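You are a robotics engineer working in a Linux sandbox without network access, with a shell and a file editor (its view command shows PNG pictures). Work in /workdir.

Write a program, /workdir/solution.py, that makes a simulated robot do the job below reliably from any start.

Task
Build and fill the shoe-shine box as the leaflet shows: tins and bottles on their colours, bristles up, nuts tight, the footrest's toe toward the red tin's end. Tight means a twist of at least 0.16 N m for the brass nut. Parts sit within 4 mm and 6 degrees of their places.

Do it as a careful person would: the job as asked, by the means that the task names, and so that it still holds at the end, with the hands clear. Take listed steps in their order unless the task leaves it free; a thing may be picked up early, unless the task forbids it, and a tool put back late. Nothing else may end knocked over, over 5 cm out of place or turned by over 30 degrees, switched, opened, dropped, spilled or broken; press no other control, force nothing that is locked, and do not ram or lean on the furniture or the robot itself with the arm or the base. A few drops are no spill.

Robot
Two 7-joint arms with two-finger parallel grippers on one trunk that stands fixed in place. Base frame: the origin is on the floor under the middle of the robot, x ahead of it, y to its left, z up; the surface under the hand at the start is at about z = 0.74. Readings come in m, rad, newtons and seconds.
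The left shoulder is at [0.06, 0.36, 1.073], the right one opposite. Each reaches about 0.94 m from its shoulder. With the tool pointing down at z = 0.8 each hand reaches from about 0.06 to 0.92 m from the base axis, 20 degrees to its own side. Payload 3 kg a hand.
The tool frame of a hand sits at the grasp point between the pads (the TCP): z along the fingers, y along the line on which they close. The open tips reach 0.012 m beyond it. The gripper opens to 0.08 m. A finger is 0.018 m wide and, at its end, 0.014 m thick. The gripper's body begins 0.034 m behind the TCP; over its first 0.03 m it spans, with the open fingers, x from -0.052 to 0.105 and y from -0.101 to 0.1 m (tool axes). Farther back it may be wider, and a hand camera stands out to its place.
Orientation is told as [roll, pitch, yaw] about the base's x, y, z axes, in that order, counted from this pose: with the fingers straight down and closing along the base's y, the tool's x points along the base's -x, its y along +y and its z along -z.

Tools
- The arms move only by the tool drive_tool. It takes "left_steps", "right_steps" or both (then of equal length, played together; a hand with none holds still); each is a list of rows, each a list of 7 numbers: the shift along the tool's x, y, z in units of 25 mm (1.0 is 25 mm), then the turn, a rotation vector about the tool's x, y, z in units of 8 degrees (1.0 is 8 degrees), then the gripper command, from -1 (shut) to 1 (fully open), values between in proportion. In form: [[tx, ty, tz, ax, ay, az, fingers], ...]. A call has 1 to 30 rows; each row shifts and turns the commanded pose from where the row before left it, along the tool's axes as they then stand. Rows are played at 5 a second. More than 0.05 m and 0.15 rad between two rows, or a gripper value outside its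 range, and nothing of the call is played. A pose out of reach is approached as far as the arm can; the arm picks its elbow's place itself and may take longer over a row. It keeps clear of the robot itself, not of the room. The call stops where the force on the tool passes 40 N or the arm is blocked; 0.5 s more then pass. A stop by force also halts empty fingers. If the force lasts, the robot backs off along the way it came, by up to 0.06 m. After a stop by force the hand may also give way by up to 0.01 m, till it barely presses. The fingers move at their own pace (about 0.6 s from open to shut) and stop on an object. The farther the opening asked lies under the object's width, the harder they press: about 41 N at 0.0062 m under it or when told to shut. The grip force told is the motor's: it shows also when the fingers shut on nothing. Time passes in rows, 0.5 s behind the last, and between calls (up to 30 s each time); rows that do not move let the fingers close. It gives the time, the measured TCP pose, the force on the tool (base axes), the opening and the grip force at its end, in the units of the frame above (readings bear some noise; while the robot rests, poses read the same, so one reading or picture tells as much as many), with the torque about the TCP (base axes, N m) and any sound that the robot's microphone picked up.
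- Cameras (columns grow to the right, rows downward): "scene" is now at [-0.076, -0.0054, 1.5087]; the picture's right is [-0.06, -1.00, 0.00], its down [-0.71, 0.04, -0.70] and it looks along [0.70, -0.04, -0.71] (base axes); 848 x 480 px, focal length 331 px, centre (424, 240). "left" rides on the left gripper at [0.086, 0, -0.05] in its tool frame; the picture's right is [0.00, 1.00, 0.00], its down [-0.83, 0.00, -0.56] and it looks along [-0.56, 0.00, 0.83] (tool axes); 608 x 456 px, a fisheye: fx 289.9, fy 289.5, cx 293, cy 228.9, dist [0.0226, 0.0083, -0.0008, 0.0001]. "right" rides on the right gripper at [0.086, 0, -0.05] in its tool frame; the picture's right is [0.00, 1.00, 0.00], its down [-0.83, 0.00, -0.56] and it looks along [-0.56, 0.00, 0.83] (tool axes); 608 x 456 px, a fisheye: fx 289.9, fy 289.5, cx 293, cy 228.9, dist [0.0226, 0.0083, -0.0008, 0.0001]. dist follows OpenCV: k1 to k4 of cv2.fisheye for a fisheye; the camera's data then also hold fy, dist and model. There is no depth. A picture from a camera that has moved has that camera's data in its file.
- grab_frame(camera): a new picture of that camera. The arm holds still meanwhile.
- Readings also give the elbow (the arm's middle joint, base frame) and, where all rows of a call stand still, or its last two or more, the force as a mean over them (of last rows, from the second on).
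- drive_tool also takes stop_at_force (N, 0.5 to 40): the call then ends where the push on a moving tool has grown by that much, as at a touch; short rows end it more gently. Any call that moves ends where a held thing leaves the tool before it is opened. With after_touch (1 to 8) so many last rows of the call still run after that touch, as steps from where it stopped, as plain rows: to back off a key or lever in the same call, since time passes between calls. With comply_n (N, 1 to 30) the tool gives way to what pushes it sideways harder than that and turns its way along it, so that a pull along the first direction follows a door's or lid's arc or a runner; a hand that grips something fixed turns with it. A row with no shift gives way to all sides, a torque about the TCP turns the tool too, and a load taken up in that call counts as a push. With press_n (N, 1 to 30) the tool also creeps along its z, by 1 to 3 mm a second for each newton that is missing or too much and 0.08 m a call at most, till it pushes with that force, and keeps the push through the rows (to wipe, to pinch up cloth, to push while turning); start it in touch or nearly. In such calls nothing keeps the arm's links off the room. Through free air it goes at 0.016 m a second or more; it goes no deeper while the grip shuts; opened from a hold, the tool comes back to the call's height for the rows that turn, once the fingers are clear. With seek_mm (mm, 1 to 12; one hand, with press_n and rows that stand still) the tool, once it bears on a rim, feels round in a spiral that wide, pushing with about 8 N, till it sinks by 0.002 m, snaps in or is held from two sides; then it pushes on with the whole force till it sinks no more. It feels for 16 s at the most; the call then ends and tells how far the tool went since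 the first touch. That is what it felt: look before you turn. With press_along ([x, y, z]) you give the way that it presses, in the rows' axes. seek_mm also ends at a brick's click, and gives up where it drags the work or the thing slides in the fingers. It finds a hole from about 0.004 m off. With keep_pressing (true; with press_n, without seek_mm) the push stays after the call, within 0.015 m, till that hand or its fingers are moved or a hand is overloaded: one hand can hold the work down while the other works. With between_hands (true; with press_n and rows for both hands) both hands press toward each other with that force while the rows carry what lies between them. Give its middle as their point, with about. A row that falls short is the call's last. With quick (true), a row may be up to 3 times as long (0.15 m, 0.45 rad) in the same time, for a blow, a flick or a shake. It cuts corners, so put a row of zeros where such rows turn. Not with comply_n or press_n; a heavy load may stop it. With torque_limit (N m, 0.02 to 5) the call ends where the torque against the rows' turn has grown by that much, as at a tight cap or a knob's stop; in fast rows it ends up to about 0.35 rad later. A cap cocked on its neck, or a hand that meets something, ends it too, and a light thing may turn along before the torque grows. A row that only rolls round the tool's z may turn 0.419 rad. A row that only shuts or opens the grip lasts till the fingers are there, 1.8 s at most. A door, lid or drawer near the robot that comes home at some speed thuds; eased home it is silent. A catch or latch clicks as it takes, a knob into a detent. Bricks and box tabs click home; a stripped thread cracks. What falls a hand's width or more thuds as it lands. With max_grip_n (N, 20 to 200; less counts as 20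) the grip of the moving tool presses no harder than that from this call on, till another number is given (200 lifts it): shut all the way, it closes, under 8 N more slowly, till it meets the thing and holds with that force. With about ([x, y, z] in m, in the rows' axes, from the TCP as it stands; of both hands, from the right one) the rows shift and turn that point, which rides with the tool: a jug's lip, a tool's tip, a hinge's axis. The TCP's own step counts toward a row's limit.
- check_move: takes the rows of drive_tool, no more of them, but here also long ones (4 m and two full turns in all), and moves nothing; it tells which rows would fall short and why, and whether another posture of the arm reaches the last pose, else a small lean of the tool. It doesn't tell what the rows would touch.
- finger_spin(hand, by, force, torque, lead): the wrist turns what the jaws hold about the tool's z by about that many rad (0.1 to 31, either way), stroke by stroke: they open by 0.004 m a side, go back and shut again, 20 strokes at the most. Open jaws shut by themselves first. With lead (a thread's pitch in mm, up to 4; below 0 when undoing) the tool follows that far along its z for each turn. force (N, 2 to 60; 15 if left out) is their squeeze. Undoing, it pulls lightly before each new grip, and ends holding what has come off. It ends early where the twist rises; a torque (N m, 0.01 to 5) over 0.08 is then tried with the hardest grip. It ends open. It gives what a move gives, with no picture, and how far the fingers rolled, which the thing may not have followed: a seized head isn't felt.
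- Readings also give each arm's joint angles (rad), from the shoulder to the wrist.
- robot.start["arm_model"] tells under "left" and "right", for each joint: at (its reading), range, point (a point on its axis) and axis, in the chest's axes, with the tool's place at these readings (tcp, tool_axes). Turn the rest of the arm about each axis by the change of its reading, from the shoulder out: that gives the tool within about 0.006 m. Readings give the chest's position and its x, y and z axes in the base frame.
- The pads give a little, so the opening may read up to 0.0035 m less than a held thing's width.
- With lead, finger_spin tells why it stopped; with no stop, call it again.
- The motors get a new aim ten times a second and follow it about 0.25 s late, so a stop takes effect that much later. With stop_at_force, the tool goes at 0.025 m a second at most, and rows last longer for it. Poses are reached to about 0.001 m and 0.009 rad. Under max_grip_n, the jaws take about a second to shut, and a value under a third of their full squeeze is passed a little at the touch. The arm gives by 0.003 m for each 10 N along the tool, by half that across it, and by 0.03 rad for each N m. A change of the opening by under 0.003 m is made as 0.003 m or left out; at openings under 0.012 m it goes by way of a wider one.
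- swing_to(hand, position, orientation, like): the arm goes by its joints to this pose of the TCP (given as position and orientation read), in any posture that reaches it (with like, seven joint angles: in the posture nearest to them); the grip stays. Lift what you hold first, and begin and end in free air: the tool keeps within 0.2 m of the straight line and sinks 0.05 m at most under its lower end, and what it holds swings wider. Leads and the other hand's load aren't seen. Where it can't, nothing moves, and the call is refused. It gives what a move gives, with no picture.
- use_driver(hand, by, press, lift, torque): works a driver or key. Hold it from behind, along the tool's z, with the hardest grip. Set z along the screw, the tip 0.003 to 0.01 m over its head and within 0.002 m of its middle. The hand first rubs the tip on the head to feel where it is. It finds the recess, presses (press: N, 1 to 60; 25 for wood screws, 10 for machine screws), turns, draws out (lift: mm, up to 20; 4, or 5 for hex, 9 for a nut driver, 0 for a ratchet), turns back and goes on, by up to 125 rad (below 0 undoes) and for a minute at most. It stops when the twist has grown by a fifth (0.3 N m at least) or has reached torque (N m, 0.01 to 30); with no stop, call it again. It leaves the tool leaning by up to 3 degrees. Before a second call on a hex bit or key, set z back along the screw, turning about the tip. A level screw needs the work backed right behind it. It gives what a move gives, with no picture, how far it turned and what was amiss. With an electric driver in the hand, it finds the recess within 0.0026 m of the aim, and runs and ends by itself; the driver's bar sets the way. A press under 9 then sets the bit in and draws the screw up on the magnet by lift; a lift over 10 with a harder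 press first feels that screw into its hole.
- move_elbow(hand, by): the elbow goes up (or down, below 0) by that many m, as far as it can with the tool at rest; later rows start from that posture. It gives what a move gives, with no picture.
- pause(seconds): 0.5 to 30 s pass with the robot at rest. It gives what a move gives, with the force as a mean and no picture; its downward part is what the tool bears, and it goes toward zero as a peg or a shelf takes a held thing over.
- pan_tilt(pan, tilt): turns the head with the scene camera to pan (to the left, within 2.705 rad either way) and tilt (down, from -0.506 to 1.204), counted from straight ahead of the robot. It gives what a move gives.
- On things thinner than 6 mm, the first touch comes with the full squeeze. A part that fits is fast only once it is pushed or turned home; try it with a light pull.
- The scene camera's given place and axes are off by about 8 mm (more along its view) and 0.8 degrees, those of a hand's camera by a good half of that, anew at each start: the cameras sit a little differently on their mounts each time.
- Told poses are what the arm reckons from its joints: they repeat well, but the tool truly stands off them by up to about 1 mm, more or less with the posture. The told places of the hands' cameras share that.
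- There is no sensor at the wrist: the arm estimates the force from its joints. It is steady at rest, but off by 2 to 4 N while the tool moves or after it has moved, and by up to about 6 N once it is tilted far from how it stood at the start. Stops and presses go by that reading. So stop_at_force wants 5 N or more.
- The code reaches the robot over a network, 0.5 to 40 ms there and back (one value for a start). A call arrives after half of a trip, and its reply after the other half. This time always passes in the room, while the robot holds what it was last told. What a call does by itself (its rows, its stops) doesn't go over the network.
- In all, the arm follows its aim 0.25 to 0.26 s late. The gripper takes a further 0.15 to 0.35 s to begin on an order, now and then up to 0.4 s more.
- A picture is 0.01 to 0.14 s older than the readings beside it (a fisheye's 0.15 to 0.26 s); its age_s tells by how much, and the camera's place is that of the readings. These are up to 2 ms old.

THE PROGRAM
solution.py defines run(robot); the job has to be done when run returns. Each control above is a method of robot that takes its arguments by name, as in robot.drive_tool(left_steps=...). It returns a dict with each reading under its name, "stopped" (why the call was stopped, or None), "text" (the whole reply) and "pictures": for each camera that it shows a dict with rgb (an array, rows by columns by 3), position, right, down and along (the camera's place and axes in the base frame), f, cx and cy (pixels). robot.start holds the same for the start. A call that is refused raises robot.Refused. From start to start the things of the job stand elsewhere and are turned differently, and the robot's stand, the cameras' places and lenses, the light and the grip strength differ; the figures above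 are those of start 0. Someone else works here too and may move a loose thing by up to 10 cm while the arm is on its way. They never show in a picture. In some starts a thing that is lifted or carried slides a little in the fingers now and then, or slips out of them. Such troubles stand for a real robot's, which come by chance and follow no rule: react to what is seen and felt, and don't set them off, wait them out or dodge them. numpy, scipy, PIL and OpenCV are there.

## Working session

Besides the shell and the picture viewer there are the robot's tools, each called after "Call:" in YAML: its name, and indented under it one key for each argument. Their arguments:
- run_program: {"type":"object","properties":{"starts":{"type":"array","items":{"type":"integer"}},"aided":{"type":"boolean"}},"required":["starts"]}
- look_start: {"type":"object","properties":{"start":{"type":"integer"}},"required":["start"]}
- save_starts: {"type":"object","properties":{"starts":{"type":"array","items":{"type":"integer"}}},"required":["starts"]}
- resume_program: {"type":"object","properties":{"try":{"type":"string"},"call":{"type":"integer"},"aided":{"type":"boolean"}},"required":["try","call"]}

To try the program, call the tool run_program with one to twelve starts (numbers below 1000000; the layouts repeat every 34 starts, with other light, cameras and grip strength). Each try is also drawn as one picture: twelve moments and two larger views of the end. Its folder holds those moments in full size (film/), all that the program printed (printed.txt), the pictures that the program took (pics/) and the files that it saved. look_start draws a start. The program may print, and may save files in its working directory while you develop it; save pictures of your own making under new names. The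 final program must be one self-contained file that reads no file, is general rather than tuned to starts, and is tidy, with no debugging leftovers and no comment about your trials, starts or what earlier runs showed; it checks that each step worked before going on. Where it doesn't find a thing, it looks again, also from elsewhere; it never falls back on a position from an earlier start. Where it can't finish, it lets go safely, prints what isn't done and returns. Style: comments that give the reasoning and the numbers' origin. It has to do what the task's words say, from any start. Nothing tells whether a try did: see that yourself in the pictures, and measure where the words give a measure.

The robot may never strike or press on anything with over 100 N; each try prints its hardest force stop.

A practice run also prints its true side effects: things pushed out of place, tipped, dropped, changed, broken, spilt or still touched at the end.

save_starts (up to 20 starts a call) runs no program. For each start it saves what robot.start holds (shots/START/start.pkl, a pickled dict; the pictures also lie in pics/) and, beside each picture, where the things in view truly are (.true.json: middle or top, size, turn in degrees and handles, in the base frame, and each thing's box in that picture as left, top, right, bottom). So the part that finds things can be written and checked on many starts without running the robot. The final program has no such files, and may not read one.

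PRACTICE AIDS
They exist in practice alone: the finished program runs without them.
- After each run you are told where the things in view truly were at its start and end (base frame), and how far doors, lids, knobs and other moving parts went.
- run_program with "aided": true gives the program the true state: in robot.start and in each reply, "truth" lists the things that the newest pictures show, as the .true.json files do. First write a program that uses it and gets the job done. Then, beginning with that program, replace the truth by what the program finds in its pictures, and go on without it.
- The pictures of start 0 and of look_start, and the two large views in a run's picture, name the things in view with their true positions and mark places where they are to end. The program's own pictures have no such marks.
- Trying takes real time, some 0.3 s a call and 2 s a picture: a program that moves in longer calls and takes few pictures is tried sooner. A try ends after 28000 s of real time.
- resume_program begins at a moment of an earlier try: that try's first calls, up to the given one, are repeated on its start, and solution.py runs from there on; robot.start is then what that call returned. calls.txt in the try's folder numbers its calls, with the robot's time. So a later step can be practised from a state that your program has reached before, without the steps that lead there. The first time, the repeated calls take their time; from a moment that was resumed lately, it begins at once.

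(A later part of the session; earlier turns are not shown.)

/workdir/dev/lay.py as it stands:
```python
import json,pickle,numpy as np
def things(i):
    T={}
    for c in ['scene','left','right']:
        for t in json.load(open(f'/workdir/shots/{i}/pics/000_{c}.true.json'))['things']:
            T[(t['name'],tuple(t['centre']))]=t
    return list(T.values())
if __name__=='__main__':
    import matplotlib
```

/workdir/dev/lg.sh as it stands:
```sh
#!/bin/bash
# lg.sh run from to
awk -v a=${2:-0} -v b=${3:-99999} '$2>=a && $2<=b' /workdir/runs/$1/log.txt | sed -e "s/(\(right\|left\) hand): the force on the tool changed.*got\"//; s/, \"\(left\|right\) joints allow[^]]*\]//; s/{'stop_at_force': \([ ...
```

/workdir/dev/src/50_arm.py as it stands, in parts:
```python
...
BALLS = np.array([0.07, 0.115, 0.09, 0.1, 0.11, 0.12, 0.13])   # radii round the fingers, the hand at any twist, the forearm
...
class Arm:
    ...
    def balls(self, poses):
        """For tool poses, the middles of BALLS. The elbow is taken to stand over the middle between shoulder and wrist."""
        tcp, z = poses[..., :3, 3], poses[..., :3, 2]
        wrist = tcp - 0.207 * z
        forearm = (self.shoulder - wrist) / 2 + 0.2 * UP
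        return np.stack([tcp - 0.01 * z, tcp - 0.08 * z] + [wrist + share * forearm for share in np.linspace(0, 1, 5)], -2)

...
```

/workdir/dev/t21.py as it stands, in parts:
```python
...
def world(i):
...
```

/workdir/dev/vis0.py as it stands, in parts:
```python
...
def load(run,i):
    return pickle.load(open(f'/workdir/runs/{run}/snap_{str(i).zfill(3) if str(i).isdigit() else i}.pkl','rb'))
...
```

Call:
run_program:
  starts: [1,44]
  aided: true

```text
start 1: the program ran to its end; ended at 2112 s after 907 calls; force stops 0; side effects: none; picture: runs/020_start1/film.png
truly, at the start (base frame, m): side board middle [0.54, 0.26, 0.773], turned -90.0 degrees; end board middle [0.66, 0.215, 0.821], turned -90.0 degrees; side board middle [0.59, 0.26, 0.773], turned -90.0 degrees; end board middle [0.745, 0.315, 0.821], turned -90.0 degrees; pale divider middle [0.49, 0.26, 0.768], turned -90.0 degrees; small black polish tin middle [0.633, -0.233, 0.763], turned 93.0 degrees; small brown polish tin middle [0.587, -0.343, 0.763], turned -94.0 degrees; small red polish tin middle [0.554, -0.425, 0.763], turned 47.0 degrees; white lotion bottle middle [0.489, -0.224, 0.791], turned -162.0 degrees; blue lotion bottle middle [0.74, -0.305, 0.791], turned -90.0 degrees; round dauber middle [0.785, -0.444, 0.781], turned -113.0 degrees; buffing brush middle [0.74, -0.415, 0.768], turned -90.0 degrees; bridge board middle [0.495, -0.04, 0.769], turned -90.0 degrees; cast footrest middle [0.655, -0.381, 0.778], turned -90.0 degrees; brass nut middle [0.503, -0.346, 0.76], turned -131.0 degrees; brass nut middle [0.49, -0.44, 0.763], turned -90.0 degrees
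truly, at the end (base frame, m): side board middle [0.732, -0.039, 0.788], turned -90.0 degrees; end board middle [0.656, -0.168, 0.836], turned -180.0 degrees; side board middle [0.579, -0.04, 0.788], turned -90.0 degrees; end board middle [0.655, 0.088, 0.836], turned 0.0 degrees; pale divider middle [0.656, -0.04, 0.783], turned -90.0 degrees; small black polish tin middle [0.619, 0.033, 0.778], turned 97.0 degrees; small brown polish tin middle [0.618, -0.039, 0.778], turned -43.0 degrees; small red polish tin middle [0.618, -0.111, 0.778], turned 77.0 degrees; white lotion bottle middle [0.697, 0.048, 0.806], turned -157.0 degrees; blue lotion bottle middle [0.697, 0.003, 0.806], turned -64.0 degrees; round dauber middle [0.696, -0.04, 0.796], turned -74.0 degrees; buffing brush middle [0.692, -0.106, 0.783], turned -90.0 degrees; bridge board middle [0.655, -0.041, 0.884], turned -90.0 degrees; cast footrest middle [0.655, -0.043, 0.902], turned -90.0 degrees; brass nut middle [0.655, 0.088, 0.899], turned -98.0 degrees; brass nut middle [0.656, -0.168, 0.899], turned -103.0 degrees
Trying again: dropped for practice.
Trying again: dropped for practice.
Trying again: dropped for practice.
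Trying again: dropped for practice.
Trying again: dropped for practice.
Trying again: dropped for practice.
Trying again: dropped for practice.
Trying again: dropped for practice.
Trying again: dropped for practice.
Trying again: dropped for practice.
The box is built and filled.

start 44: the program ran to its end; ended at 2187 s after 888 calls; force stops 0; side effects: none; picture: runs/020_start44/film.png
truly, at the start (base frame, m): side board middle [0.64, 0.21, 0.773], turned -90.0 degrees; end board middle [0.76, 0.165, 0.821], turned -90.0 degrees; side board middle [0.69, 0.21, 0.773], turned -90.0 degrees; end board middle [0.845, 0.265, 0.821], turned -90.0 degrees; pale divider middle [0.59, 0.21, 0.768], turned -90.0 degrees; small black polish tin middle [0.832, -0.297, 0.763], turned -129.0 degrees; small brown polish tin middle [0.588, -0.368, 0.763], turned 4.0 degrees; small red polish tin middle [0.677, -0.408, 0.763], turned 77.0 degrees; white lotion bottle middle [0.937, -0.517, 0.754], turned -90.0 degrees; blue lotion bottle middle [0.656, -0.516, 0.791], turned -43.0 degrees; round dauber middle [0.886, -0.457, 0.781], turned -77.0 degrees; buffing brush middle [0.84, -0.465, 0.768], turned -90.0 degrees; bridge board middle [0.595, -0.09, 0.769], turned -90.0 degrees; cast footrest middle [0.755, -0.431, 0.778], turned -90.0 degrees; brass nut middle [0.717, -0.312, 0.76], turned -94.0 degrees; brass nut middle [0.59, -0.49, 0.763], turned -90.0 degrees
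truly, at the end (base frame, m): side board middle [0.83, -0.09, 0.788], turned -90.0 degrees; end board middle [0.754, -0.217, 0.836], turned 0.0 degrees; side board middle [0.679, -0.091, 0.788], turned -90.0 degrees; end board middle [0.755, 0.038, 0.836], turned 0.0 degrees; pale divider middle [0.755, -0.09, 0.783], turned -90.0 degrees; small black polish tin middle [0.718, -0.016, 0.778], turned -103.0 degrees; small brown polish tin middle [0.719, -0.089, 0.778], turned 23.0 degrees; small red polish tin middle [0.717, -0.161, 0.778], turned 124.0 degrees; white lotion bottle middle [0.796, -0.002, 0.806], turned 43.0 degrees; blue lotion bottle middle [0.796, -0.047, 0.806], turned -54.0 degrees; round dauber middle [0.795, -0.09, 0.796], turned 6.0 degrees; buffing brush middle [0.792, -0.155, 0.783], turned 90.0 degrees; bridge board middle [0.754, -0.089, 0.884], turned -90.0 degrees; cast footrest middle [0.755, -0.431, 0.778], turned -90.0 degrees; brass nut middle [0.755, 0.038, 0.899], turned 176.0 degrees; brass nut middle [0.754, -0.217, 0.899], turned -93.0 degrees
Trying again: dropped for practice.
Trying again: dropped for practice.
Trying again: dropped for practice.
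Trying again: dropped for practice.
Trying again: dropped for practice.
Trying again: dropped for practice.
Trying again: dropped for practice.
Trying again: dropped for practice.
Trying again: dropped for practice.
Trying again: the left arm was stopped: stopped in row 4 (left hand): the arm was blocked (arm near the other arm); the commanded pose is now the measured one.
Trying again: the left arm was stopped: it fell short of its aim.
Stopped: the left arm was stopped: it fell short of its aim.
Not done: nut, footrest.
```

```bash
cd /workdir/dev; for r in 020_start1 020_start44; do echo == $r; W=170 ./lg.sh $r 100 | grep  "DROP\|found\|carry\|TROUBLE\|hand_over\|NOTRAVEL\|SKIP\|END" | grep -v "dropped for"; done
```

```text
== 020_start1
 51 117.7 found red tin [-99.9 -385.2 -13.9] t0.2 y0.1 0.49 err[1. -0.2 0.2] T0 Y47.0
 51 117.7 carry red tin right c0.9 g[0. 0. 21.] l-0 place
 59 134.6 DROP red tin 3 9
 76 162.7 found red tin [-94.7 -384.5 -14. ] t0.1 y-0.1 0.49 err[0.3 -0.5 0.2] T0 Y47.0
 76 162.7 carry red tin right c0.9 g[0. 0. 21.] l-0 place
 89 189.7 carry red tin right c0.8 g[0. 0. 21.] l-0 place
 118 237.7 carry brown tin right c0.8 g[0. 0. 21.] l-0 place
 127 258.2 DROP brown tin 3 9
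 144 287.2 found brown tin [-66.9 -301.2 -14. ] t0.1 y-0.0 0.60 err[1.1 -0.2 0.2] T0 Y-94.0
 144 287.2 carry brown tin right c0.8 g[0. 0. 21.] l-0 place
 173 336.1 carry black tin right c0.7 g[0. 0. 21.] l-0 place
 200 383.2 carry brush right c1.4 g[0. 0. 17.] l10 place
 214 415.8 carry brush right c1.4 g[0. 0. 17.] l10 place
 221 430.1 DROP brush 4 10
 237 457.4 found brush [81.1 -341.5 -13.9] t0.1 y-89.5 0.52 err[0.1 -0.6 0.3] T0 Y-90.0
 237 457.4 carry brush right c0.7 g[0. 0. 17.] l-0 place
 266 507.6 carry dauber right c0.0 g[0. 0. 42.] l-0 place
 297 562.9 carry blue bottle right c0.0 g[0. 0. 47.] l-0 place
 306 582.5 DROP blue bottle 1 7
 322 608.4 found blue bottle [83.9 -264.2 -14. ] t0.1 y-0.3 0.66 err[-0.1 -0.3 -0.6] T0 Y-90.0
 322 608.4 carry blue bottle right c0.0 g[0. 0. 47.] l-0 place
 349 654.8 carry white bottle left c0.0 g[0. 0. 47.] l-0 place
 374 704.1 carry divider right c1.4 g[-30. 0. 33.] l-0 place
 382 725.5 DROP divider 3 9
 400 763.2 found divider [-166.2 302.5 -13.7] t0.3 y90.1 0.59 err[-0.2 0.5 -0.2] T0 Y-90.0
 400 763.2 carry divider right c1.4 g[-30. 0. 33.] l-0 place
 435 831.3 carry side board right c0.2 g[-30. 0. 38.] l-0 place
 443 850.9 DROP side board 2 8
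 461 886.9 found side board [-115.5 300.3 -13.8] t0.2 y90.0 0.53 err[-0.5 0.3 0.2] T0 Y-90.0
 461 886.9 carry side board right c0.3 g[-30. 0. 38.] l-0 place
 497 962.0 carry side board left c1.1 g[-60. 0. 38.] l-0 place
 532 1025.0 carry end board left c0.4 g[15. 0. 106.] l10 place
 542 1050.3 DROP end board 1 7
 559 1079.6 found end board [91.4 366.6 -13.9] t0.1 y89.6 0.73 err[1.4 -1.3 0.1] T0 Y-90.0
 559 1079.6 carry end board left c0.4 g[15. 0. 106.] l10 place
 609 1160.0 carry end board left c0.2 g[30. 0. 106.] l-0 place
 672 1252.0 carry bridge left c1.0 g[0. 0. 20.] l-0 place
 681 1272.3 DROP bridge 0 6
 698 1300.5 found bridge [-159.4 0.5 -5.2] t0.1 y90.0 0.82 err[-0.4 -0.5 -1.2] T0 Y-90.0
 698 1300.5 carry bridge left c1.0 g[0. 0. 20.] l-0 place
 731 1359.5 carry nut right c1.1 g[0. 0. 15.] l-0 place
 739 1380.9 DROP nut 3 9
 756 1409.4 found nut [-164. -399.9 -12.6] t0.0 y-0.1 0.79 err[1. 0.1 -1.6] T0 Y-86.0
 756 1409.4 carry nut right c1.1 g[0. 0. 15.] l-0 place
 797 1641.1 carry nut right c1.4 g[0. 0. 15.] l-0 place
 842 1973.7 carry footrest right c0.0 g[0. 0. 21.] l-0 place
 850 1995.3 DROP footrest 0 6
 867 2023.7 found footrest [0.7 -339.5 -0.6] t0.2 y-90.1 0.82 err[0.7 -0.2 -1.9] T0 Y-90.0
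 867 2023.7 carry footrest right c0.0 g[0. 0. 21.] l-0 place
 907 2111.9 END [('red tin', 5), ('brown tin', 3), ('brush', 4), ('blue bottle', 3), ('divider', 3), ('side board', 3), ('end board', 3), ('bridge', 3), ('nut', 3), ('foo
== 020_start44
 48 108.2 DROP red tin 4 10
 65 136.4 found red tin [-74.5 -296. -14. ] t0.0 y-0.0 0.63 err[-0.5 -1. 0.2] T0 Y81.0
 65 136.4 carry red tin right c0.7 g[0. 0. 21.] l-0 place
 91 182.3 carry brown tin right c0.8 g[0. 0. 21.] l-0 place
 99 202.4 DROP brown tin 2 8
 116 230.4 found brown tin [-167.7 -277.1 -14. ] t0.1 y-0.2 0.71 err[-0.7 -0.1 0.2] T0 Y4.0
 116 230.4 carry brown tin right c0.8 g[0. 0. 21.] l-0 place
 146 281.1 carry black tin right c1.3 g[0. 0. 21.] l-0 place
 175 331.5 carry brush right c6.4 g[32. 0. 21.] l-0 place
 183 351.9 DROP brush 2 8
 200 383.5 found brush [84.6 -374.6 -13.9] t0.2 y89.1 0.62 err[-1.5 -1.6 0.3] T0 Y-91.0
 200 383.5 carry brush right c6.3 g[32. 0. 21.] l-0 place
 230 440.9 carry dauber right c1.0 g[-0. 0. 50.] l-20 place
 254 487.1 carry blue bottle right c0.6 g[0. 0. 73.5] l-10 place
 262 508.0 DROP blue bottle 2 8
 279 536.2 found blue bottle [-101.8 -426.4 -14. ] t0.1 y0.1 0.83 err[-2.8 -0.4 -0.6] T0 Y-43.0
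 279 536.2 carry blue bottle right c0.6 g[0. 0. 73.5] l-10 place
 319 621.3 carry white bottle right c7.5 g[4. 0. 14.] l120 via [-153.3 -212.2 -0.1] t90.0 y80.0
 349 684.4 carry white bottle right c3.8 g[-4. 0. 47.] l-40 via [-85. -190. -14.] t0.0 y90.0
 375 733.4 carry white bottle right c0.9 g[0. 0. 73.5] l-20 place
 405 784.5 carry divider right c1.4 g[-30. 0. 33.] l-0 place
 413 803.5 DROP divider 1 7
 429 831.7 found divider [-163.8 300.5 -14. ] t0.1 y-89.9 0.89 err[2.2 0.5 -0.5] T0 Y-90.0
 429 831.7 carry divider right c1.4 g[-30. 0. 33.] l-0 place
 458 885.1 carry side board right c2.4 g[-60. 0. 38.] l-10 place
 466 904.2 DROP side board 0 6
 482 931.7 found side board [-113.9 301.6 -13.8] t0.1 y-90.0 0.82 err[2.1 -0.3 0.2] T0 Y-90.0
 482 931.7 carry side board right c2.6 g[-60. 0. 38.] l-10 place
 516 997.7 carry side board left c1.1 g[-45. 0. 38.] l-10 place
 547 1053.3 carry end board left c6.3 g[-30. 0. 106.] l-40 place
 555 1070.8 DROP end board 1 7
 571 1097.8 found end board [5. 250.5 -13.9] t0.2 y89.9 0.66 err[-0.2 0.5 0.1] T0 Y-90.0
 571 1097.8 carry end board left c6.3 g[-30. 0. 106.] l-40 place
 605 1157.9 carry end board left c1.2 g[-30. 0. 106.] l-0 place
 637 1213.9 carry bridge right c0.9 g[0. 0. 17.5] l-0 place
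 646 1234.1 DROP bridge 0 6
 663 1261.6 found bridge [-159.1 0.9 -5.2] t0.1 y90.3 0.98 err[-0.1 -0.1 -1.2] T0 Y-90.0
 663 1261.6 carry bridge right c1.0 g[0. 0. 20.] l-0 place
 691 1315.5 carry nut right c0.6 g[0. 0. 15.] l-0 place
 699 1336.3 DROP nut 4 10
 716 1364.1 found nut [-166.9 -400.1 -12.3] t0.0 y0.1 0.75 err[-1.9 -0.1 -1.3] T0 Y-87.0
 716 1364.1 carry nut right c0.6 g[0. 0. 15.] l-0 place
 766 1681.6 carry nut right c0.7 g[0. 0. 15.] l-0 via [-175. 5. -14.] t0.0 y45.0
 792 1732.9 carry nut left c0.9 g[0. 0. 15.] l-0 place
 809 1769.4 TROUBLE lower the left arm was stopped: stopped in row 4 (left hand): the arm was blocked (arm near the other arm)
 809 1769.4 TROUBLE set_down the left arm was stopped: stopped in row 4 (left hand): the arm was blocked (arm near the other arm)
 832 1807.1 TROUBLE carry the left arm was stopped: stopped in row 4 (left hand): the arm was blocked (arm near the other arm)
 840 1817.4 carry nut left c1.1 g[0. 0. 17.] l-0 place
 881 2178.7 TROUBLE spin the left arm was stopped: it fell short of its aim
 881 2178.7 TROUBLE carry the left arm was stopped: it fell short of its aim
 888 2187.2 TROUBLE recover the left arm was stopped: it fell short of its aim
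 888 2187.2 END [('red tin', 3), ('brown tin', 3), ('brush', 3), ('blue bottle', 3), ('white bottle', 5), ('divider', 3), ('side board', 3), ('end board', 3), ('bridge', 
```

```bash
cd /workdir/dev; W=330 ./lg.sh 020_start44 1950 | grep -v " base " | tail -42
```

```text
 863 1981.4 * finger_spin {'stopped': None, 'stops so far': 1, 'fingers rolled': 15.882, 'strokes': 6} [0.0, -0.3, 1.0] 0.0405
 869 2024.3 * finger_spin {'stopped': 'TWIST', 'stops so far': 1, 'fingers rolled': 4.468, 'strokes': 4} [0.6, -0.6, -0.1] 0.0398
 871 2096.9 * finger_spin {'stopped': None, 'stops so far': 1, 'fingers rolled': 18.326, 'strokes': 7} [-0.1, -0.6, 0.0] 0.0403
 875 2126.1 * finger_spin {'stopped': 'TWIST', 'stops so far': 1, 'fingers rolled': 1.518, 'strokes': 3} [-0.2, -1.8, -0.7] 0.0414
 879 2176.2 * finger_spin {'stopped': 'the arm has no room for the strokes', 'stops so far': 1, 'fingers rolled': 3.7, 'strokes': 8} [0.3, -2.1, -0.3] 0.0255
 881 2178.7 * drive_tool {} {'stopped': None, 'left hand out of reach, approached as far as the arm can': 'row 1 (row 1: joint 7 at its end (1 is at the shoulder); short by 0.016 m and 0.0 rad)', 'stops so far': 1} [0.7, -0.9, -0.6] 0.0255
 881 2178.7 TROUBLE spin the left arm was stopped: it fell short of its aim
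 881 2178.7 TROUBLE carry the left arm was stopped: it fell short of its aim
 881 2178.7 recover
 888 2187.2 * drive_tool {} {'stopped': None, 'left hand out of reach, approached as far as the arm can': 'row 3 (row 3: joint 7 at its end (1 is at the shoulder); short by 0.006 m and 0.0 rad)', 'stops so far': 1} [0.4, -0.1, -1.4] 0.0315
 888 2187.2 TROUBLE recover the left arm was stopped: it fell short of its aim
 888 2187.2 END [('red tin', 3), ('brown tin', 3), ('brush', 3), ('blue bottle', 3), ('white bottle', 5), ('divider', 3), ('side board', 3), ('end board', 3), ('bridge', 3), ('nut', 3), ('nut', 3)] ['nut', 'footrest']
```

```bash
cd /workdir/dev; W=300 ./lg.sh 020_start44 1364 1990 | grep -v " base \|refit end\|refit bridge" ; sed -n '845,890p' /workdir/runs/020_start44/calls.txt | cut -c1-200; grep finger_spin /workdir/runs/020_start1/log.txt | sed "s/{'hand.*'force': 20}//" | cut -c1-220
```

```text
 716 1364.1 look 139 right gap 80.0 q7 1 model 35 bend 30 q56 [32. 36.] miss 0.9 0.3
 716 1364.1 found nut [-166.9 -400.1 -12.3] t0.0 y0.1 0.75 err[-1.9 -0.1 -1.3] T0 Y-87.0
 716 1364.1 search took 1 leaflet [174.1 20.9 -21.3] t0.1 y4.5
 716 1364.1 carry nut right c0.6 g[0. 0. 15.] l-0 place
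 717 1367.7 elbow right
 720 1372.2 look 140 right gap 36.1 q7 15 model -19 bend 28 q56 [-51. 41.] miss 0.2 0.3
 720 1372.2 refit nut 0.73 d[-0.2 -0.2 0.1] a0.0 err[-2.1 -0.2 -1.1] T0 Y-87.0
 724 1378.9 set_down right [-2.7 -127.4 123.7] t0.0 y-0.0 P:nut
 725 1380.2 elbow right
 726 1385.9 side 0.2s [-170. 43. 352.8] t150.0 y153.7
 729 1393.4 look 141 right gap 26.5 q7 32 model 11 bend 58 q56 [-41. 67.] miss 0.8 0.4
 731 1394.7 look 142 left gap 80.0 q7 -8 model -4 bend 32 q56 [20. 35.] miss 1.1 0.3
 731 1394.7 hold nut 2 0.53 [0.2 -0. -0. ] [0. -0.1 -0. ] before err[-0.7 -1. -0.9] after err[-0.9 -1. -0.9] T0 Y-92.0
 731 1394.7 lower right [-2.1 -128.8 124.8] t0.0 y0.0 0.0140 True
 739 1407.2 * drive_tool F7 row 9 } [0.6, 1.9, 0.1] 0.0265
 739 1407.2 -> 0.0055
 739 1407.2 spin right nut 0.0060
 742 1472.3 * finger_spin {'stopped': None, 'fingers rolled': 16.93, 'strokes': 6} [0.7, 1.9, -0.8] 0.0414
 745 1536.8 * finger_spin {'stopped': None, 'fingers rolled': 15.708, 'strokes': 6} [1.9, 0.7, -0.2] 0.0414
 748 1576.7 * finger_spin {'stopped': 'TWIST', 'fingers rolled': 5.358, 'strokes': 4} [1.3, 1.9, -0.4] 0.0419
 753 1650.5 * finger_spin {'stopped': 'TWIST', 'fingers rolled': 10.873, 'strokes': 7} [1.8, 2.9, 0.2] 0.0407
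 760 1677.2 * finger_spin {'stopped': 'TWIST', 'fingers rolled': 2.094, 'strokes': 3} [0.7, 2.7, -1.1] 0.0407
 764 1680.2 look 143 right gap 40.7 q7 94 model 73 bend 61 q56 [-42. 70.] miss 1.0 0.0
 766 1681.6 look 144 left gap 80.0 q7 -7 model -4 bend 32 q56 [20. 35.] miss 1.2 0.3
 766 1681.6 refit nut P 0.55 d[0.2 0.2 0.1] a0.1 err[-1.2 -0.4 -0.9] T0 Y-94.0
 766 1681.6 carry nut right c0.7 g[0. 0. 15.] l-0 via [-175. 5. -14.] t0.0 y45.0
 768 1691.1 elbow right
 771 1698.2 look 145 right gap 35.7 q7 -28 model -61 bend 40 q56 [-62. 61.] miss 1.0 0.2
 771 1698.2 refit nut 0.68 d[-0.1 -0.4 0.1] a0.0 err[-1.3 -1.1 0.1] T0 Y-94.0
 771 1698.2 refit footrest 0.74 d[0.6 0. 0.7] a0.3 err[-1.6 -0.6 -0.4] T0 Y-90.0
 775 1705.2 set_down right [-175. 5. -14.] t0.0 y45.0 None
 776 1706.8 elbow right
 777 1712.6 side 0.3s [-175. 196.7 181.9] t150.0 y90.0
 780 1718.8 look 146 right gap 26.2 q7 19 model -18 bend 30 q56 [-60. 48.] miss 0.6 0.3
 782 1720.0 look 147 left gap 80.0 q7 -105 model -96 bend 26 q56 [49. 42.] miss 0.5 0.5
 782 1720.0 hold nut 2 0.46 [0.2 0.4 0.3] [0. -0. 0.] before err[-0.3 -1.5 -0. ] after err[-0.8 -1.4 -0.4] T0 Y-114.0
 782 1720.0 lower right [-175. 5. -14.] t0.0 y45.0 0.0160 False
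 785 1727.3 * drive_tool F7 row 12 } [1.3, 2.1, 1.5] 0.0262
 785 1727.3 -> -0.0004
 790 1731.6 look 148 right gap 32.2 q7 20 model -17 bend 33 q56 [-62. 54.] miss 0.5 0.0
 792 1732.9 look 149 left gap 80.0 q7 -105 model -96 bend 26 q56 [49. 42.] miss 0.5 0.5
 792 1732.9 refit nut 0.67 d[0.3 0.3 -0. ] a0.0 err[-0.2 -0.4 0. ] T0 Y-114.0
 792 1732.9 carry nut left c0.9 g[0. 0. 15.] l-0 place
 793 1735.3 elbow right
 797 1745.5 look 150 left gap 35.9 q7 -15 model -0 bend 43 q56 [25. 46.] miss 1.2 0.5
 797 1745.5 refit nut 0.70 d[-0. 0.8 0. ] a0.0 err[-0.3 0.5 0.1] T0 Y-114.0
 801 1752.5 set_down left [-0.4 129.1 124.5] t0.0 y-15.1 P:nut
 802 1757.2 side 0.2s [-186.6 13.9 377. ] t150.0 y176.6
 803 1759.0 elbow right
 804 1764.6 * drive_tool {} {'stopped': None, 'right hand out of reach, approached as far as the arm can': 'row 21 (row 21: the arm would meet the other arm; short by 0.011 m and 0.017 rad)'} [-0.3, -0.4, -0.5] 0.0798
 806 1765.6 look 151 left gap 25.3 q7 -1 model 10 bend 67 q56 [26. 70.] miss 1.1 0.4
 808 1767.0 look 152 right gap 79.8 q7 11 model 14 bend 36 q56 [24. 41.] miss 0.3 0.0
 808 1767.0 hold nut 2 0.48 [-0.3 0.2 0.2] [-0. 0. 0.] before err[-2. 0.2 -0.1] after err[-1.6 0.4 -0.2] T0 Y-88.0
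 808 1767.0 lower left [-1.5 129.1 124.3] t0.0 y-15.0 0.0140 True
 809 1769.4 * drive_tool {} {'stopped': 'stopped in row 4 (left hand): the arm was blocked (arm near the other arm)', 'stops so far': 1} [-0.8, -1.0, -0.7] 0.0253
 809 1769.4 TROUBLE lower the left arm was stopped: stopped in row 4 (left hand): the arm was blocked (arm near the other arm)
 809 1769.4 TROUBLE set_down the left arm was stopped: stopped in row 4 (left hand): the arm was blocked (arm near the other arm)
 810 1770.9 put_back nut left c0.9 g[0. 0. 15.] l-0 place [-174.3 6.5 -13.9] t0.1 y-41.4
 811 1771.8 set_down left [-174.3 6.5 -13.9] t0.1 y-41.4
 813 1781.5 side 0.3s [-174. -185.7 182.4] t150.0 y-90.0
 816 1787.7 look 153 left gap 25.3 q7 -15 model -1 bend 41 q56 [24. 44.] miss 0.7 0.1
 818 1789.0 look 154 right gap 79.8 q7 -120 model -111 bend 35 q56 [46. 53.] miss 1.0 0.2
 818 1789.0 hold nut 2 0.46 [-0.6 0.3 0.1] [-0. 0.1 0. ] before err[-1. -0.5 -0.3] after err[-0.3 -0.7 -0.4] T0 Y-114.0
 818 1789.0 lower left [-174.3 6.5 -13.9] t0.1 y-41.4 0.0160 False
 825 1801.2 -> -0.0005
 830 1805.8 look 155 left gap 32.4 q7 -14 model -1 bend 43 q56 [23. 45.] miss 0.3 0.2
 832 1807.1 look 156 right gap 79.8 q7 -120 model -111 bend 35 q56 [46. 53.] miss 0.9 0.2
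 832 1807.1 refit nut 0.65 d[-0.1 0.1 -0. ] a0.0 err[-0.2 0.1 0. ] T0 Y-114.0
 832 1807.1 TROUBLE carry the left arm was stopped: stopped in row 4 (left hand): the arm was blocked (arm near the other arm)
 832 1807.1 recover
 840 1817.4 carry nut left c1.1 g[0. 0. 17.] l-0 place
 844 1825.0 look 157 left gap 35.4 q7 -13 model 1 bend 43 q56 [23. 46.] miss 0.4 0.4
 844 1825.0 refit nut 0.67 d[-0.3 0.4 0. ] a0.0 err[-0.5 0.5 0. ] T0 Y-114.0
 848 1832.0 set_down left [-0.8 129.1 124. ] t0.0 y-105.1 P:nut
 849 1836.7 side 0.1s [44.3 -52. 322.1] t150.0 y-56.3
 852 1843.9 look 158 left gap 25.3 q7 -86 model -80 bend 67 q56 [13. 68.] miss 1.1 0.2
 854 1845.2 look 159 right gap 79.8 q7 -119 model -115 bend 56 q56 [36. 78.] miss 1.0 0.2
 854 1845.2 hold nut 2 0.50 [-1. 0.4 1.2] [-0.1 -0.1 0. ] before err[-0.6 0.6 1. ] after err[-0.5 -0.5 -0.2] T1 Y-178.0
 854 1845.2 lower left [-0.2 127.8 124.2] t0.0 y-105.2 0.0140 True
 857 1851.9 * drive_tool F7 row 10 } [0.5, -1.4, 0.9] 0.0253
 857 1851.9 -> 0.0059
 857 1851.9 spin left nut 0.0060
 860 1917.7 * finger_spin {'stopped': None, 'stops so far': 1, 'fingers rolled': 17.628, 'strokes': 7} [1.1, -1.2, 0.3] 0.0393
 863 1981.4 * finger_spin {'stopped': None, 'stops so far': 1, 'fingers rolled': 15.882, 'strokes': 6} [0.0, -0.3, 1.0] 0.0405
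845 1826.7 s drive_tool
846 1829.0 s drive_tool
847 1830.3 s drive_tool
848 1832.0 s drive_tool
849 1836.7 s drive_tool
850 1842.9 s drive_tool
851 1843.9 s pause
852 1843.9 s grab_frame
853 1845.2 s pause
854 1845.2 s grab_frame
855 1848.1 s drive_tool
856 1849.4 s drive_tool
857 1851.9 s drive_tool
858 1853.2 s drive_tool
859 1854.7 s drive_tool
860 1917.7 s finger_spin
861 1919.0 s drive_tool
862 1920.3 s drive_tool
863 1981.4 s finger_spin
864 1982.7 s drive_tool
865 1984.0 s drive_tool
866 1985.3 s drive_tool
867 1986.6 s drive_tool
868 1987.9 s drive_tool
869 2024.3 s finger_spin
870 2025.6 s drive_tool
871 2096.9 s finger_spin
872 2098.2 s drive_tool
873 2099.7 s drive_tool
874 2101.1 s drive_tool
875 2126.1 s finger_spin
876 2127.4 s drive_tool
877 2128.9 s drive_tool
878 2130.2 s drive_tool
879 2176.2 s finger_spin
880 2178.0 s drive_tool
881 2178.7 s drive_tool
882 2180.2 s pause
883 2181.1 s drive_tool
884 2182.4 s drive_tool
885 2183.3 s drive_tool
886 2184.8 s pause
887 2186.1 s drive_tool
888 2187.2 s drive_tool
 783 1522.7      * finger_spin  {'stopped': None, 'fingers rolled': 18.5, 'strokes': 7} [2.6, 0.1, 0.8] 0.0403
 786 1587.2      * finger_spin  {'stopped': None, 'fingers rolled': 15.708, 'strokes': 6} [1.1, -0.8, -0.3] 0.0403
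 789 1623.8      * finger_spin  {'stopped': 'the twist at the wrist rose to the torque asked for', 'fingers rolled': 3.211, 'strokes': 4} [0.5, -2.5, -1.2] 0.0396
 791 1636.7      * finger_spin  {'stopped': 'the twist at the wrist rose to the torque asked for', 'fingers rolled': 0.035, 'strokes': 2} [0.0, -1.5, -1.0] 0.04
 824 1756.5      * finger_spin  {'stopped': None, 'fingers rolled': 17.802, 'strokes': 7} [0.3, -0.4, 0.5] 0.041
 826 1820.2      * finger_spin  {'stopped': None, 'fingers rolled': 15.708, 'strokes': 6} [1.8, -0.9, -0.5] 0.0403
 829 1859.6      * finger_spin  {'stopped': 'the twist at the wrist rose to the torque asked for', 'fingers rolled': 4.573, 'strokes': 4} [0.3, -1.6, -1.1] 0.04
 831 1909.8      * finger_spin  {'stopped': 'the twist at the wrist rose to the torque asked for', 'fingers rolled': 5.847, 'strokes': 6} [-2.3, -0.5, -1.3] 0.041
 836 1969.4      * finger_spin  {'stopped': 'the twist at the wrist rose to the torque asked for', 'fingers rolled': 9.338, 'strokes': 6} [1.0, -0.5, -0.2] 0.0403
```

```bash
cd /workdir/dev; export OMP_NUM_THREADS=1 OPENBLAS_NUM_THREADS=1; grep -c "other arm" /workdir/runs/01[3-9]*/log.txt /workdir/runs/02*/log.txt | grep -v ":0"; grep -h "other arm" /workdir/runs/01[3-8]*/log.txt | cut -c1-250 | head; cat > t44.py <<'EOF'
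from t21 import *
A,sc,B=world(10)
d=[pickle.load(open(f'/workdir/runs/020_start44/v_{n}.pkl','rb')) for n in (151,152)]
L,R=A[1],A[0]; L.box=d[0]['box']; R.box=d[1]['box']
print(L.box[:3,3],d[0]['tool'],d[1]['tool'])
bl,br=L.balls(d[0]['tool']),R.balls(d[1]['tool'])
print((np.linalg.norm(bl[:,None]-br,axis=-1)-BALLS-BALLS[:,None]).round(3)); print(bl,br,L.shoulder,R.shoulder)
st=pickle.load(open(glob.glob('/workdir/shots/*/start.pkl')[0],'rb')); print(st['arm_model']['left'])
EOF
python3 t44.py; ls /workdir/runs/020_start44/film | head -20
```

```text
/workdir/runs/014_start61/log.txt:3
/workdir/runs/018_start50/log.txt:12
/workdir/runs/018_start54/log.txt:1
/workdir/runs/020_start44/log.txt:5
 510 1008.3      * drive_tool {} {'stopped': 'stopped in row 18 (left hand): the force on the tool passed its limit at 49 N (the readings are from after the stop) (hand on the other arm); the commanded pose is now the measured one', 'left hand out of
 510 1008.3    TROUBLE set_down the left arm was stopped: stopped in row 18 (left hand): the force on the tool passed its limit at 49 N (the readings are from after the stop) (hand on the other arm); the commanded pose is now the measured one
 535 1038.2   TROUBLE carry the left arm was stopped: stopped in row 18 (left hand): the force on the tool passed its limit at 49 N (the readings are from after the stop) (hand on the other arm); the commanded pose is now the measured one
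 270  547.0       * drive_tool {'stop_at_force': 20} {'stopped': None, 'left hand out of reach, approached as far as the arm can': 'row 4 (row 4: the arm would meet the other arm; short by 0.023 m and 0.0 rad)', "left joints allow a turn about the to
 271  547.7       * drive_tool {'stop_at_force': 20} {'stopped': None, 'left hand out of reach, approached as far as the arm can': 'row 1 (row 1: the arm would meet the other arm; short by 0.031 m and 0.0 rad)', "left joints allow a turn about the to
 272  548.4       * drive_tool {'stop_at_force': 20} {'stopped': None, 'left hand out of reach, approached as far as the arm can': 'row 1 (row 1: the arm would meet the other arm; short by 0.031 m and 0.0 rad)', "left joints allow a turn about the to
 273  549.2       * drive_tool {'stop_at_force': 20} {'stopped': None, 'left hand out of reach, approached as far as the arm can': 'row 1 (row 1: the arm would meet the other arm; short by 0.031 m and 0.0 rad)', "left joints allow a turn about the to
 274  549.9       * drive_tool {'stop_at_force': 20} {'stopped': None, 'left hand out of reach, approached as far as the arm can': 'row 1 (row 1: the arm would meet the other arm; short by 0.031 m and 0.0 rad)', "left joints allow a turn about the to
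 275  550.6       * drive_tool {'stop_at_force': 20} {'stopped': None, 'left hand out of reach, approached as far as the arm can': 'row 1 (row 1: the arm would meet the other arm; short by 0.031 m and 0.0 rad)', "left joints allow a turn about the to
 276  551.4       * drive_tool {'stop_at_force': 20} {'stopped': None, 'left hand out of reach, approached as far as the arm can': 'row 1 (row 1: the arm would meet the other arm; short by 0.031 m and 0.0 rad)', "left joints allow a turn about the to
[ 0.755 -0.089  0.766] [[-0.964  0.265  0.004  0.   ]
 [ 0.265  0.964  0.003  0.128]
 [-0.003  0.004 -1.     0.17 ]
 [ 0.     0.     0.     1.   ]] [[-0.968 -0.05   0.245 -0.19 ]
 [ 0.059  0.906  0.419  0.003]
 [-0.243  0.42  -0.874  0.376]
 [ 0.     0.     0.     1.   ]]
[[0.169 0.188 0.334 0.377 0.422 0.469 0.517]
 [0.082 0.097 0.238 0.284 0.331 0.38  0.43 ]
 [0.071 0.066 0.186 0.237 0.288 0.34  0.392]
 [0.031 0.019 0.135 0.179 0.226 0.275 0.325]
 [0.042 0.016 0.114 0.147 0.185 0.227 0.272]
 [0.093 0.053 0.127 0.144 0.17  0.202 0.239]
 [0.164 0.115 0.167 0.169 0.181 0.201 0.227]]
[[ 0.     0.128  0.18 ]
 [ 0.     0.128  0.25 ]
 [-0.     0.127  0.377]
 [-0.087  0.168  0.418]
 [-0.174  0.208  0.459]
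 [-0.261  0.248  0.5  ]
 [-0.348  0.288  0.541]] [[-0.192 -0.001  0.384]
 [-0.209 -0.03   0.446]
 [-0.241 -0.083  0.557]
 [-0.298 -0.106  0.575]
 [-0.354 -0.129  0.594]
 [-0.411 -0.152  0.612]
 [-0.468 -0.175  0.631]] [-0.696  0.449  0.305] [-0.696 -0.267  0.305]
{'at': [0.12741, -0.11868, 0.09128, 2.20627, 0.01274, 1.05418, 0.21241], 'range': [[-2.86234, 2.86234], [-1.72788, 1.72788], [-2.86234, 2.86234], [0.10472, 3.03687], [-2.86234, 2.86234], [-0.57596, 3.12414], [-3.64774, 2.07694]], 'point': [[0.06, 0.36, 0.0], [0.06, 0.36, 0.0], [0.0229, 0.3648, 0.3138], [0.1029, 0.3469, 0.3235], [0.4688, 0.2671, 0.2053], [0.4688, 0.2671, 0.2053], [0.5548, 0.2486, 0.0983]], 'axis': [[0.0, 0.0, -1.0], [0.1271, 0.9919, 0.0], [0.1174, -0.015, -0.993], [0.2163, 0.9763, 0.0108], [-0.8497, 0.1828, 0.4945], [0.2102, 0.9777, -0.0002], [0.0007, 0.0001, 1.0]], 'slides': [False, False, False, False, False, False, False], 'tcp': [0.5547, 0.2486, -0.0017], 'tool_axes': [[-1.0, -0.0006, 0.0007], [-0.0006, 1.0, -0.0001], [-0.0007, -0.0001, -1.0]]}
00_0s.png
01_54s.png
02_121s.png
03_205s.png
04_327s.png
05_473s.png
06_730s.png
07_948s.png
08_1176s.png
09_1472s.png
10_1766s.png
11_2187s.png
```

View /workdir/runs/020_start44/film/10_1766s.png

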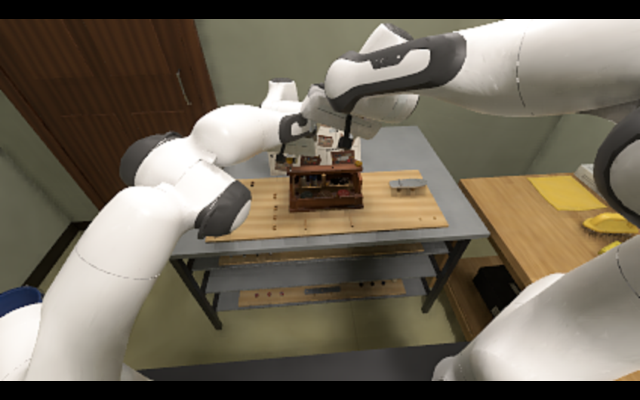

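```bash
cd /workdir/dev; W=260 ./lg.sh 018_start50 500 570 | grep -v " base \|refit" | head -40; grep -B6 -A3 "other arm" /workdir/runs/018_start54/log.txt | cut -c1-260
```

```text
 253 504.2 look 51 right gap 80.0 q7 -37 model -40 bend 47 q56 [-15. 49.] miss 0.6 0.2
 256 509.7 look 52 right gap 80.0 q7 -116 model -122 bend 57 q56 [-26. 66.] miss 0.3 0.2
 260 518.6 look 53 right gap 80.0 q7 62 model 56 bend 25 q56 [-28. 29.] miss 0.7 0.3
 260 518.6 carry white bottle left c3.8 g[-4. 0. 69.] l-45 place
 265 534.9 look 54 left gap 31.6 q7 -72 model -80 bend 20 q56 [-77. 56.] miss 0.6 0.1
 269 542.0 set_down left [41.1 88.2 -0.4] t0.1 y-104.2 P:white bottle
 269 542.0 NOTRAVEL left [41.8 91.6 87.7] t135.1 y75.7 [-142.6 -190.3 36.2] t138.1 y0.1 [51. 69. 20. 57. -74. 54. -79.]
 269 542.0 unwind
 270 547.0 * drive_tool {'stop_at_force': 20} {'stopped': None, 'left hand out of reach, approached as far as the arm can': 'row 4 (row 4: the arm would meet the other arm; short by 0.023 m and 0.0 rad)'} [0.1, 0.0, -0.6] 0.021
 271 547.7 * drive_tool {'stop_at_force': 20} {'stopped': None, 'left hand out of reach, approached as far as the arm can': 'row 1 (row 1: the arm would meet the other arm; short by 0.031 m and 0.0 rad)'} [0.0, -0.1, -0.5] 0.021
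 272 548.4 * drive_tool {'stop_at_force': 20} {'stopped': None, 'left hand out of reach, approached as far as the arm can': 'row 1 (row 1: the arm would meet the other arm; short by 0.031 m and 0.0 rad)'} [0.1, -0.1, -0.6] 0.021
 273 549.2 * drive_tool {'stop_at_force': 20} {'stopped': None, 'left hand out of reach, approached as far as the arm can': 'row 1 (row 1: the arm would meet the other arm; short by 0.031 m and 0.0 rad)'} [0.0, -0.1, -0.6] 0.021
 274 549.9 * drive_tool {'stop_at_force': 20} {'stopped': None, 'left hand out of reach, approached as far as the arm can': 'row 1 (row 1: the arm would meet the other arm; short by 0.031 m and 0.0 rad)'} [0.0, -0.1, -0.6] 0.021
 275 550.6 * drive_tool {'stop_at_force': 20} {'stopped': None, 'left hand out of reach, approached as far as the arm can': 'row 1 (row 1: the arm would meet the other arm; short by 0.031 m and 0.0 rad)'} [0.1, -0.1, -0.7] 0.021
 276 551.4 * drive_tool {'stop_at_force': 20} {'stopped': None, 'left hand out of reach, approached as far as the arm can': 'row 1 (row 1: the arm would meet the other arm; short by 0.031 m and 0.0 rad)'} [0.1, 0.0, -0.6] 0.021
 277 552.1 * drive_tool {'stop_at_force': 20} {'stopped': None, 'left hand out of reach, approached as far as the arm can': 'row 1 (row 1: the arm would meet the other arm; short by 0.031 m and 0.0 rad)'} [0.1, -0.2, -0.7] 0.021
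 278 552.8 * drive_tool {'stop_at_force': 20} {'stopped': None, 'left hand out of reach, approached as far as the arm can': 'row 1 (row 1: the arm would meet the other arm; short by 0.031 m and 0.0 rad)'} [0.0, 0.0, -0.7] 0.021
 279 553.6 * drive_tool {'stop_at_force': 20} {'stopped': None, 'left hand out of reach, approached as far as the arm can': 'row 1 (row 1: the arm would meet the other arm; short by 0.031 m and 0.0 rad)'} [0.1, -0.1, -0.6] 0.021
 280 554.3 * drive_tool {'stop_at_force': 20} {'stopped': None, 'left hand out of reach, approached as far as the arm can': 'row 1 (row 1: the arm would meet the other arm; short by 0.031 m and 0.0 rad)'} [0.1, -0.1, -0.5] 0.021
 281 555.0 * drive_tool {'stop_at_force': 20} {'stopped': None, 'left hand out of reach, approached as far as the arm can': 'row 1 (row 1: the arm would meet the other arm; short by 0.031 m and 0.0 rad)'} [0.1, -0.2, -0.6] 0.021
 285 568.2 side 0.1s [-60.3 36.5 220.6] t150.0 y150.0
 363  740.0  carry side board left c1.1 g[-45.   0.  38.] l-10 place
 367  754.4   look 74 left gap 15.3 q7 -94 model -100 bend 38 q56 [ 2. 38.] miss 2.3 0.5
 367  754.4   refit side board  0.69 d[ 1.7 -0.8  0. ] a0.6 err[ 0.8 -0.2  0.4] T0 Y-90.0
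 367  754.4   refit end board  0.77 d[ 0.7 -0.7  0.1] a0.2 err[ 0.7 -0.7  0.1] T0 Y-90.0
 371  761.6   set_down left [-76.3  -0.1  -1.4] t0.3 y-90.0 P:side board
 372  766.8    side 0.1s [-185.1  -78.5  220.7] t150.0 y176.6
 373  772.4      * drive_tool {} {'stopped': None, 'right hand out of reach, approached as far as the arm can': 'row 22 (row 22: the arm would meet the other arm; short by 0.004 m and 0.0 rad)', "right joints allow a turn about the tool's z of": [2.269, -3.491
 375  773.4    look 75 left gap 5.4 q7 -65 model -73 bend 39 q56 [-3. 40.] miss 1.6 0.3
 375  773.4    base [ 0.1 -0.3  0.3] [-0.3  0.2 -0.2]
 377  774.7    look 76 right gap 80.1 q7 -10 model 3 bend 14 q56 [47. 24.] miss 3.8 0.3
```

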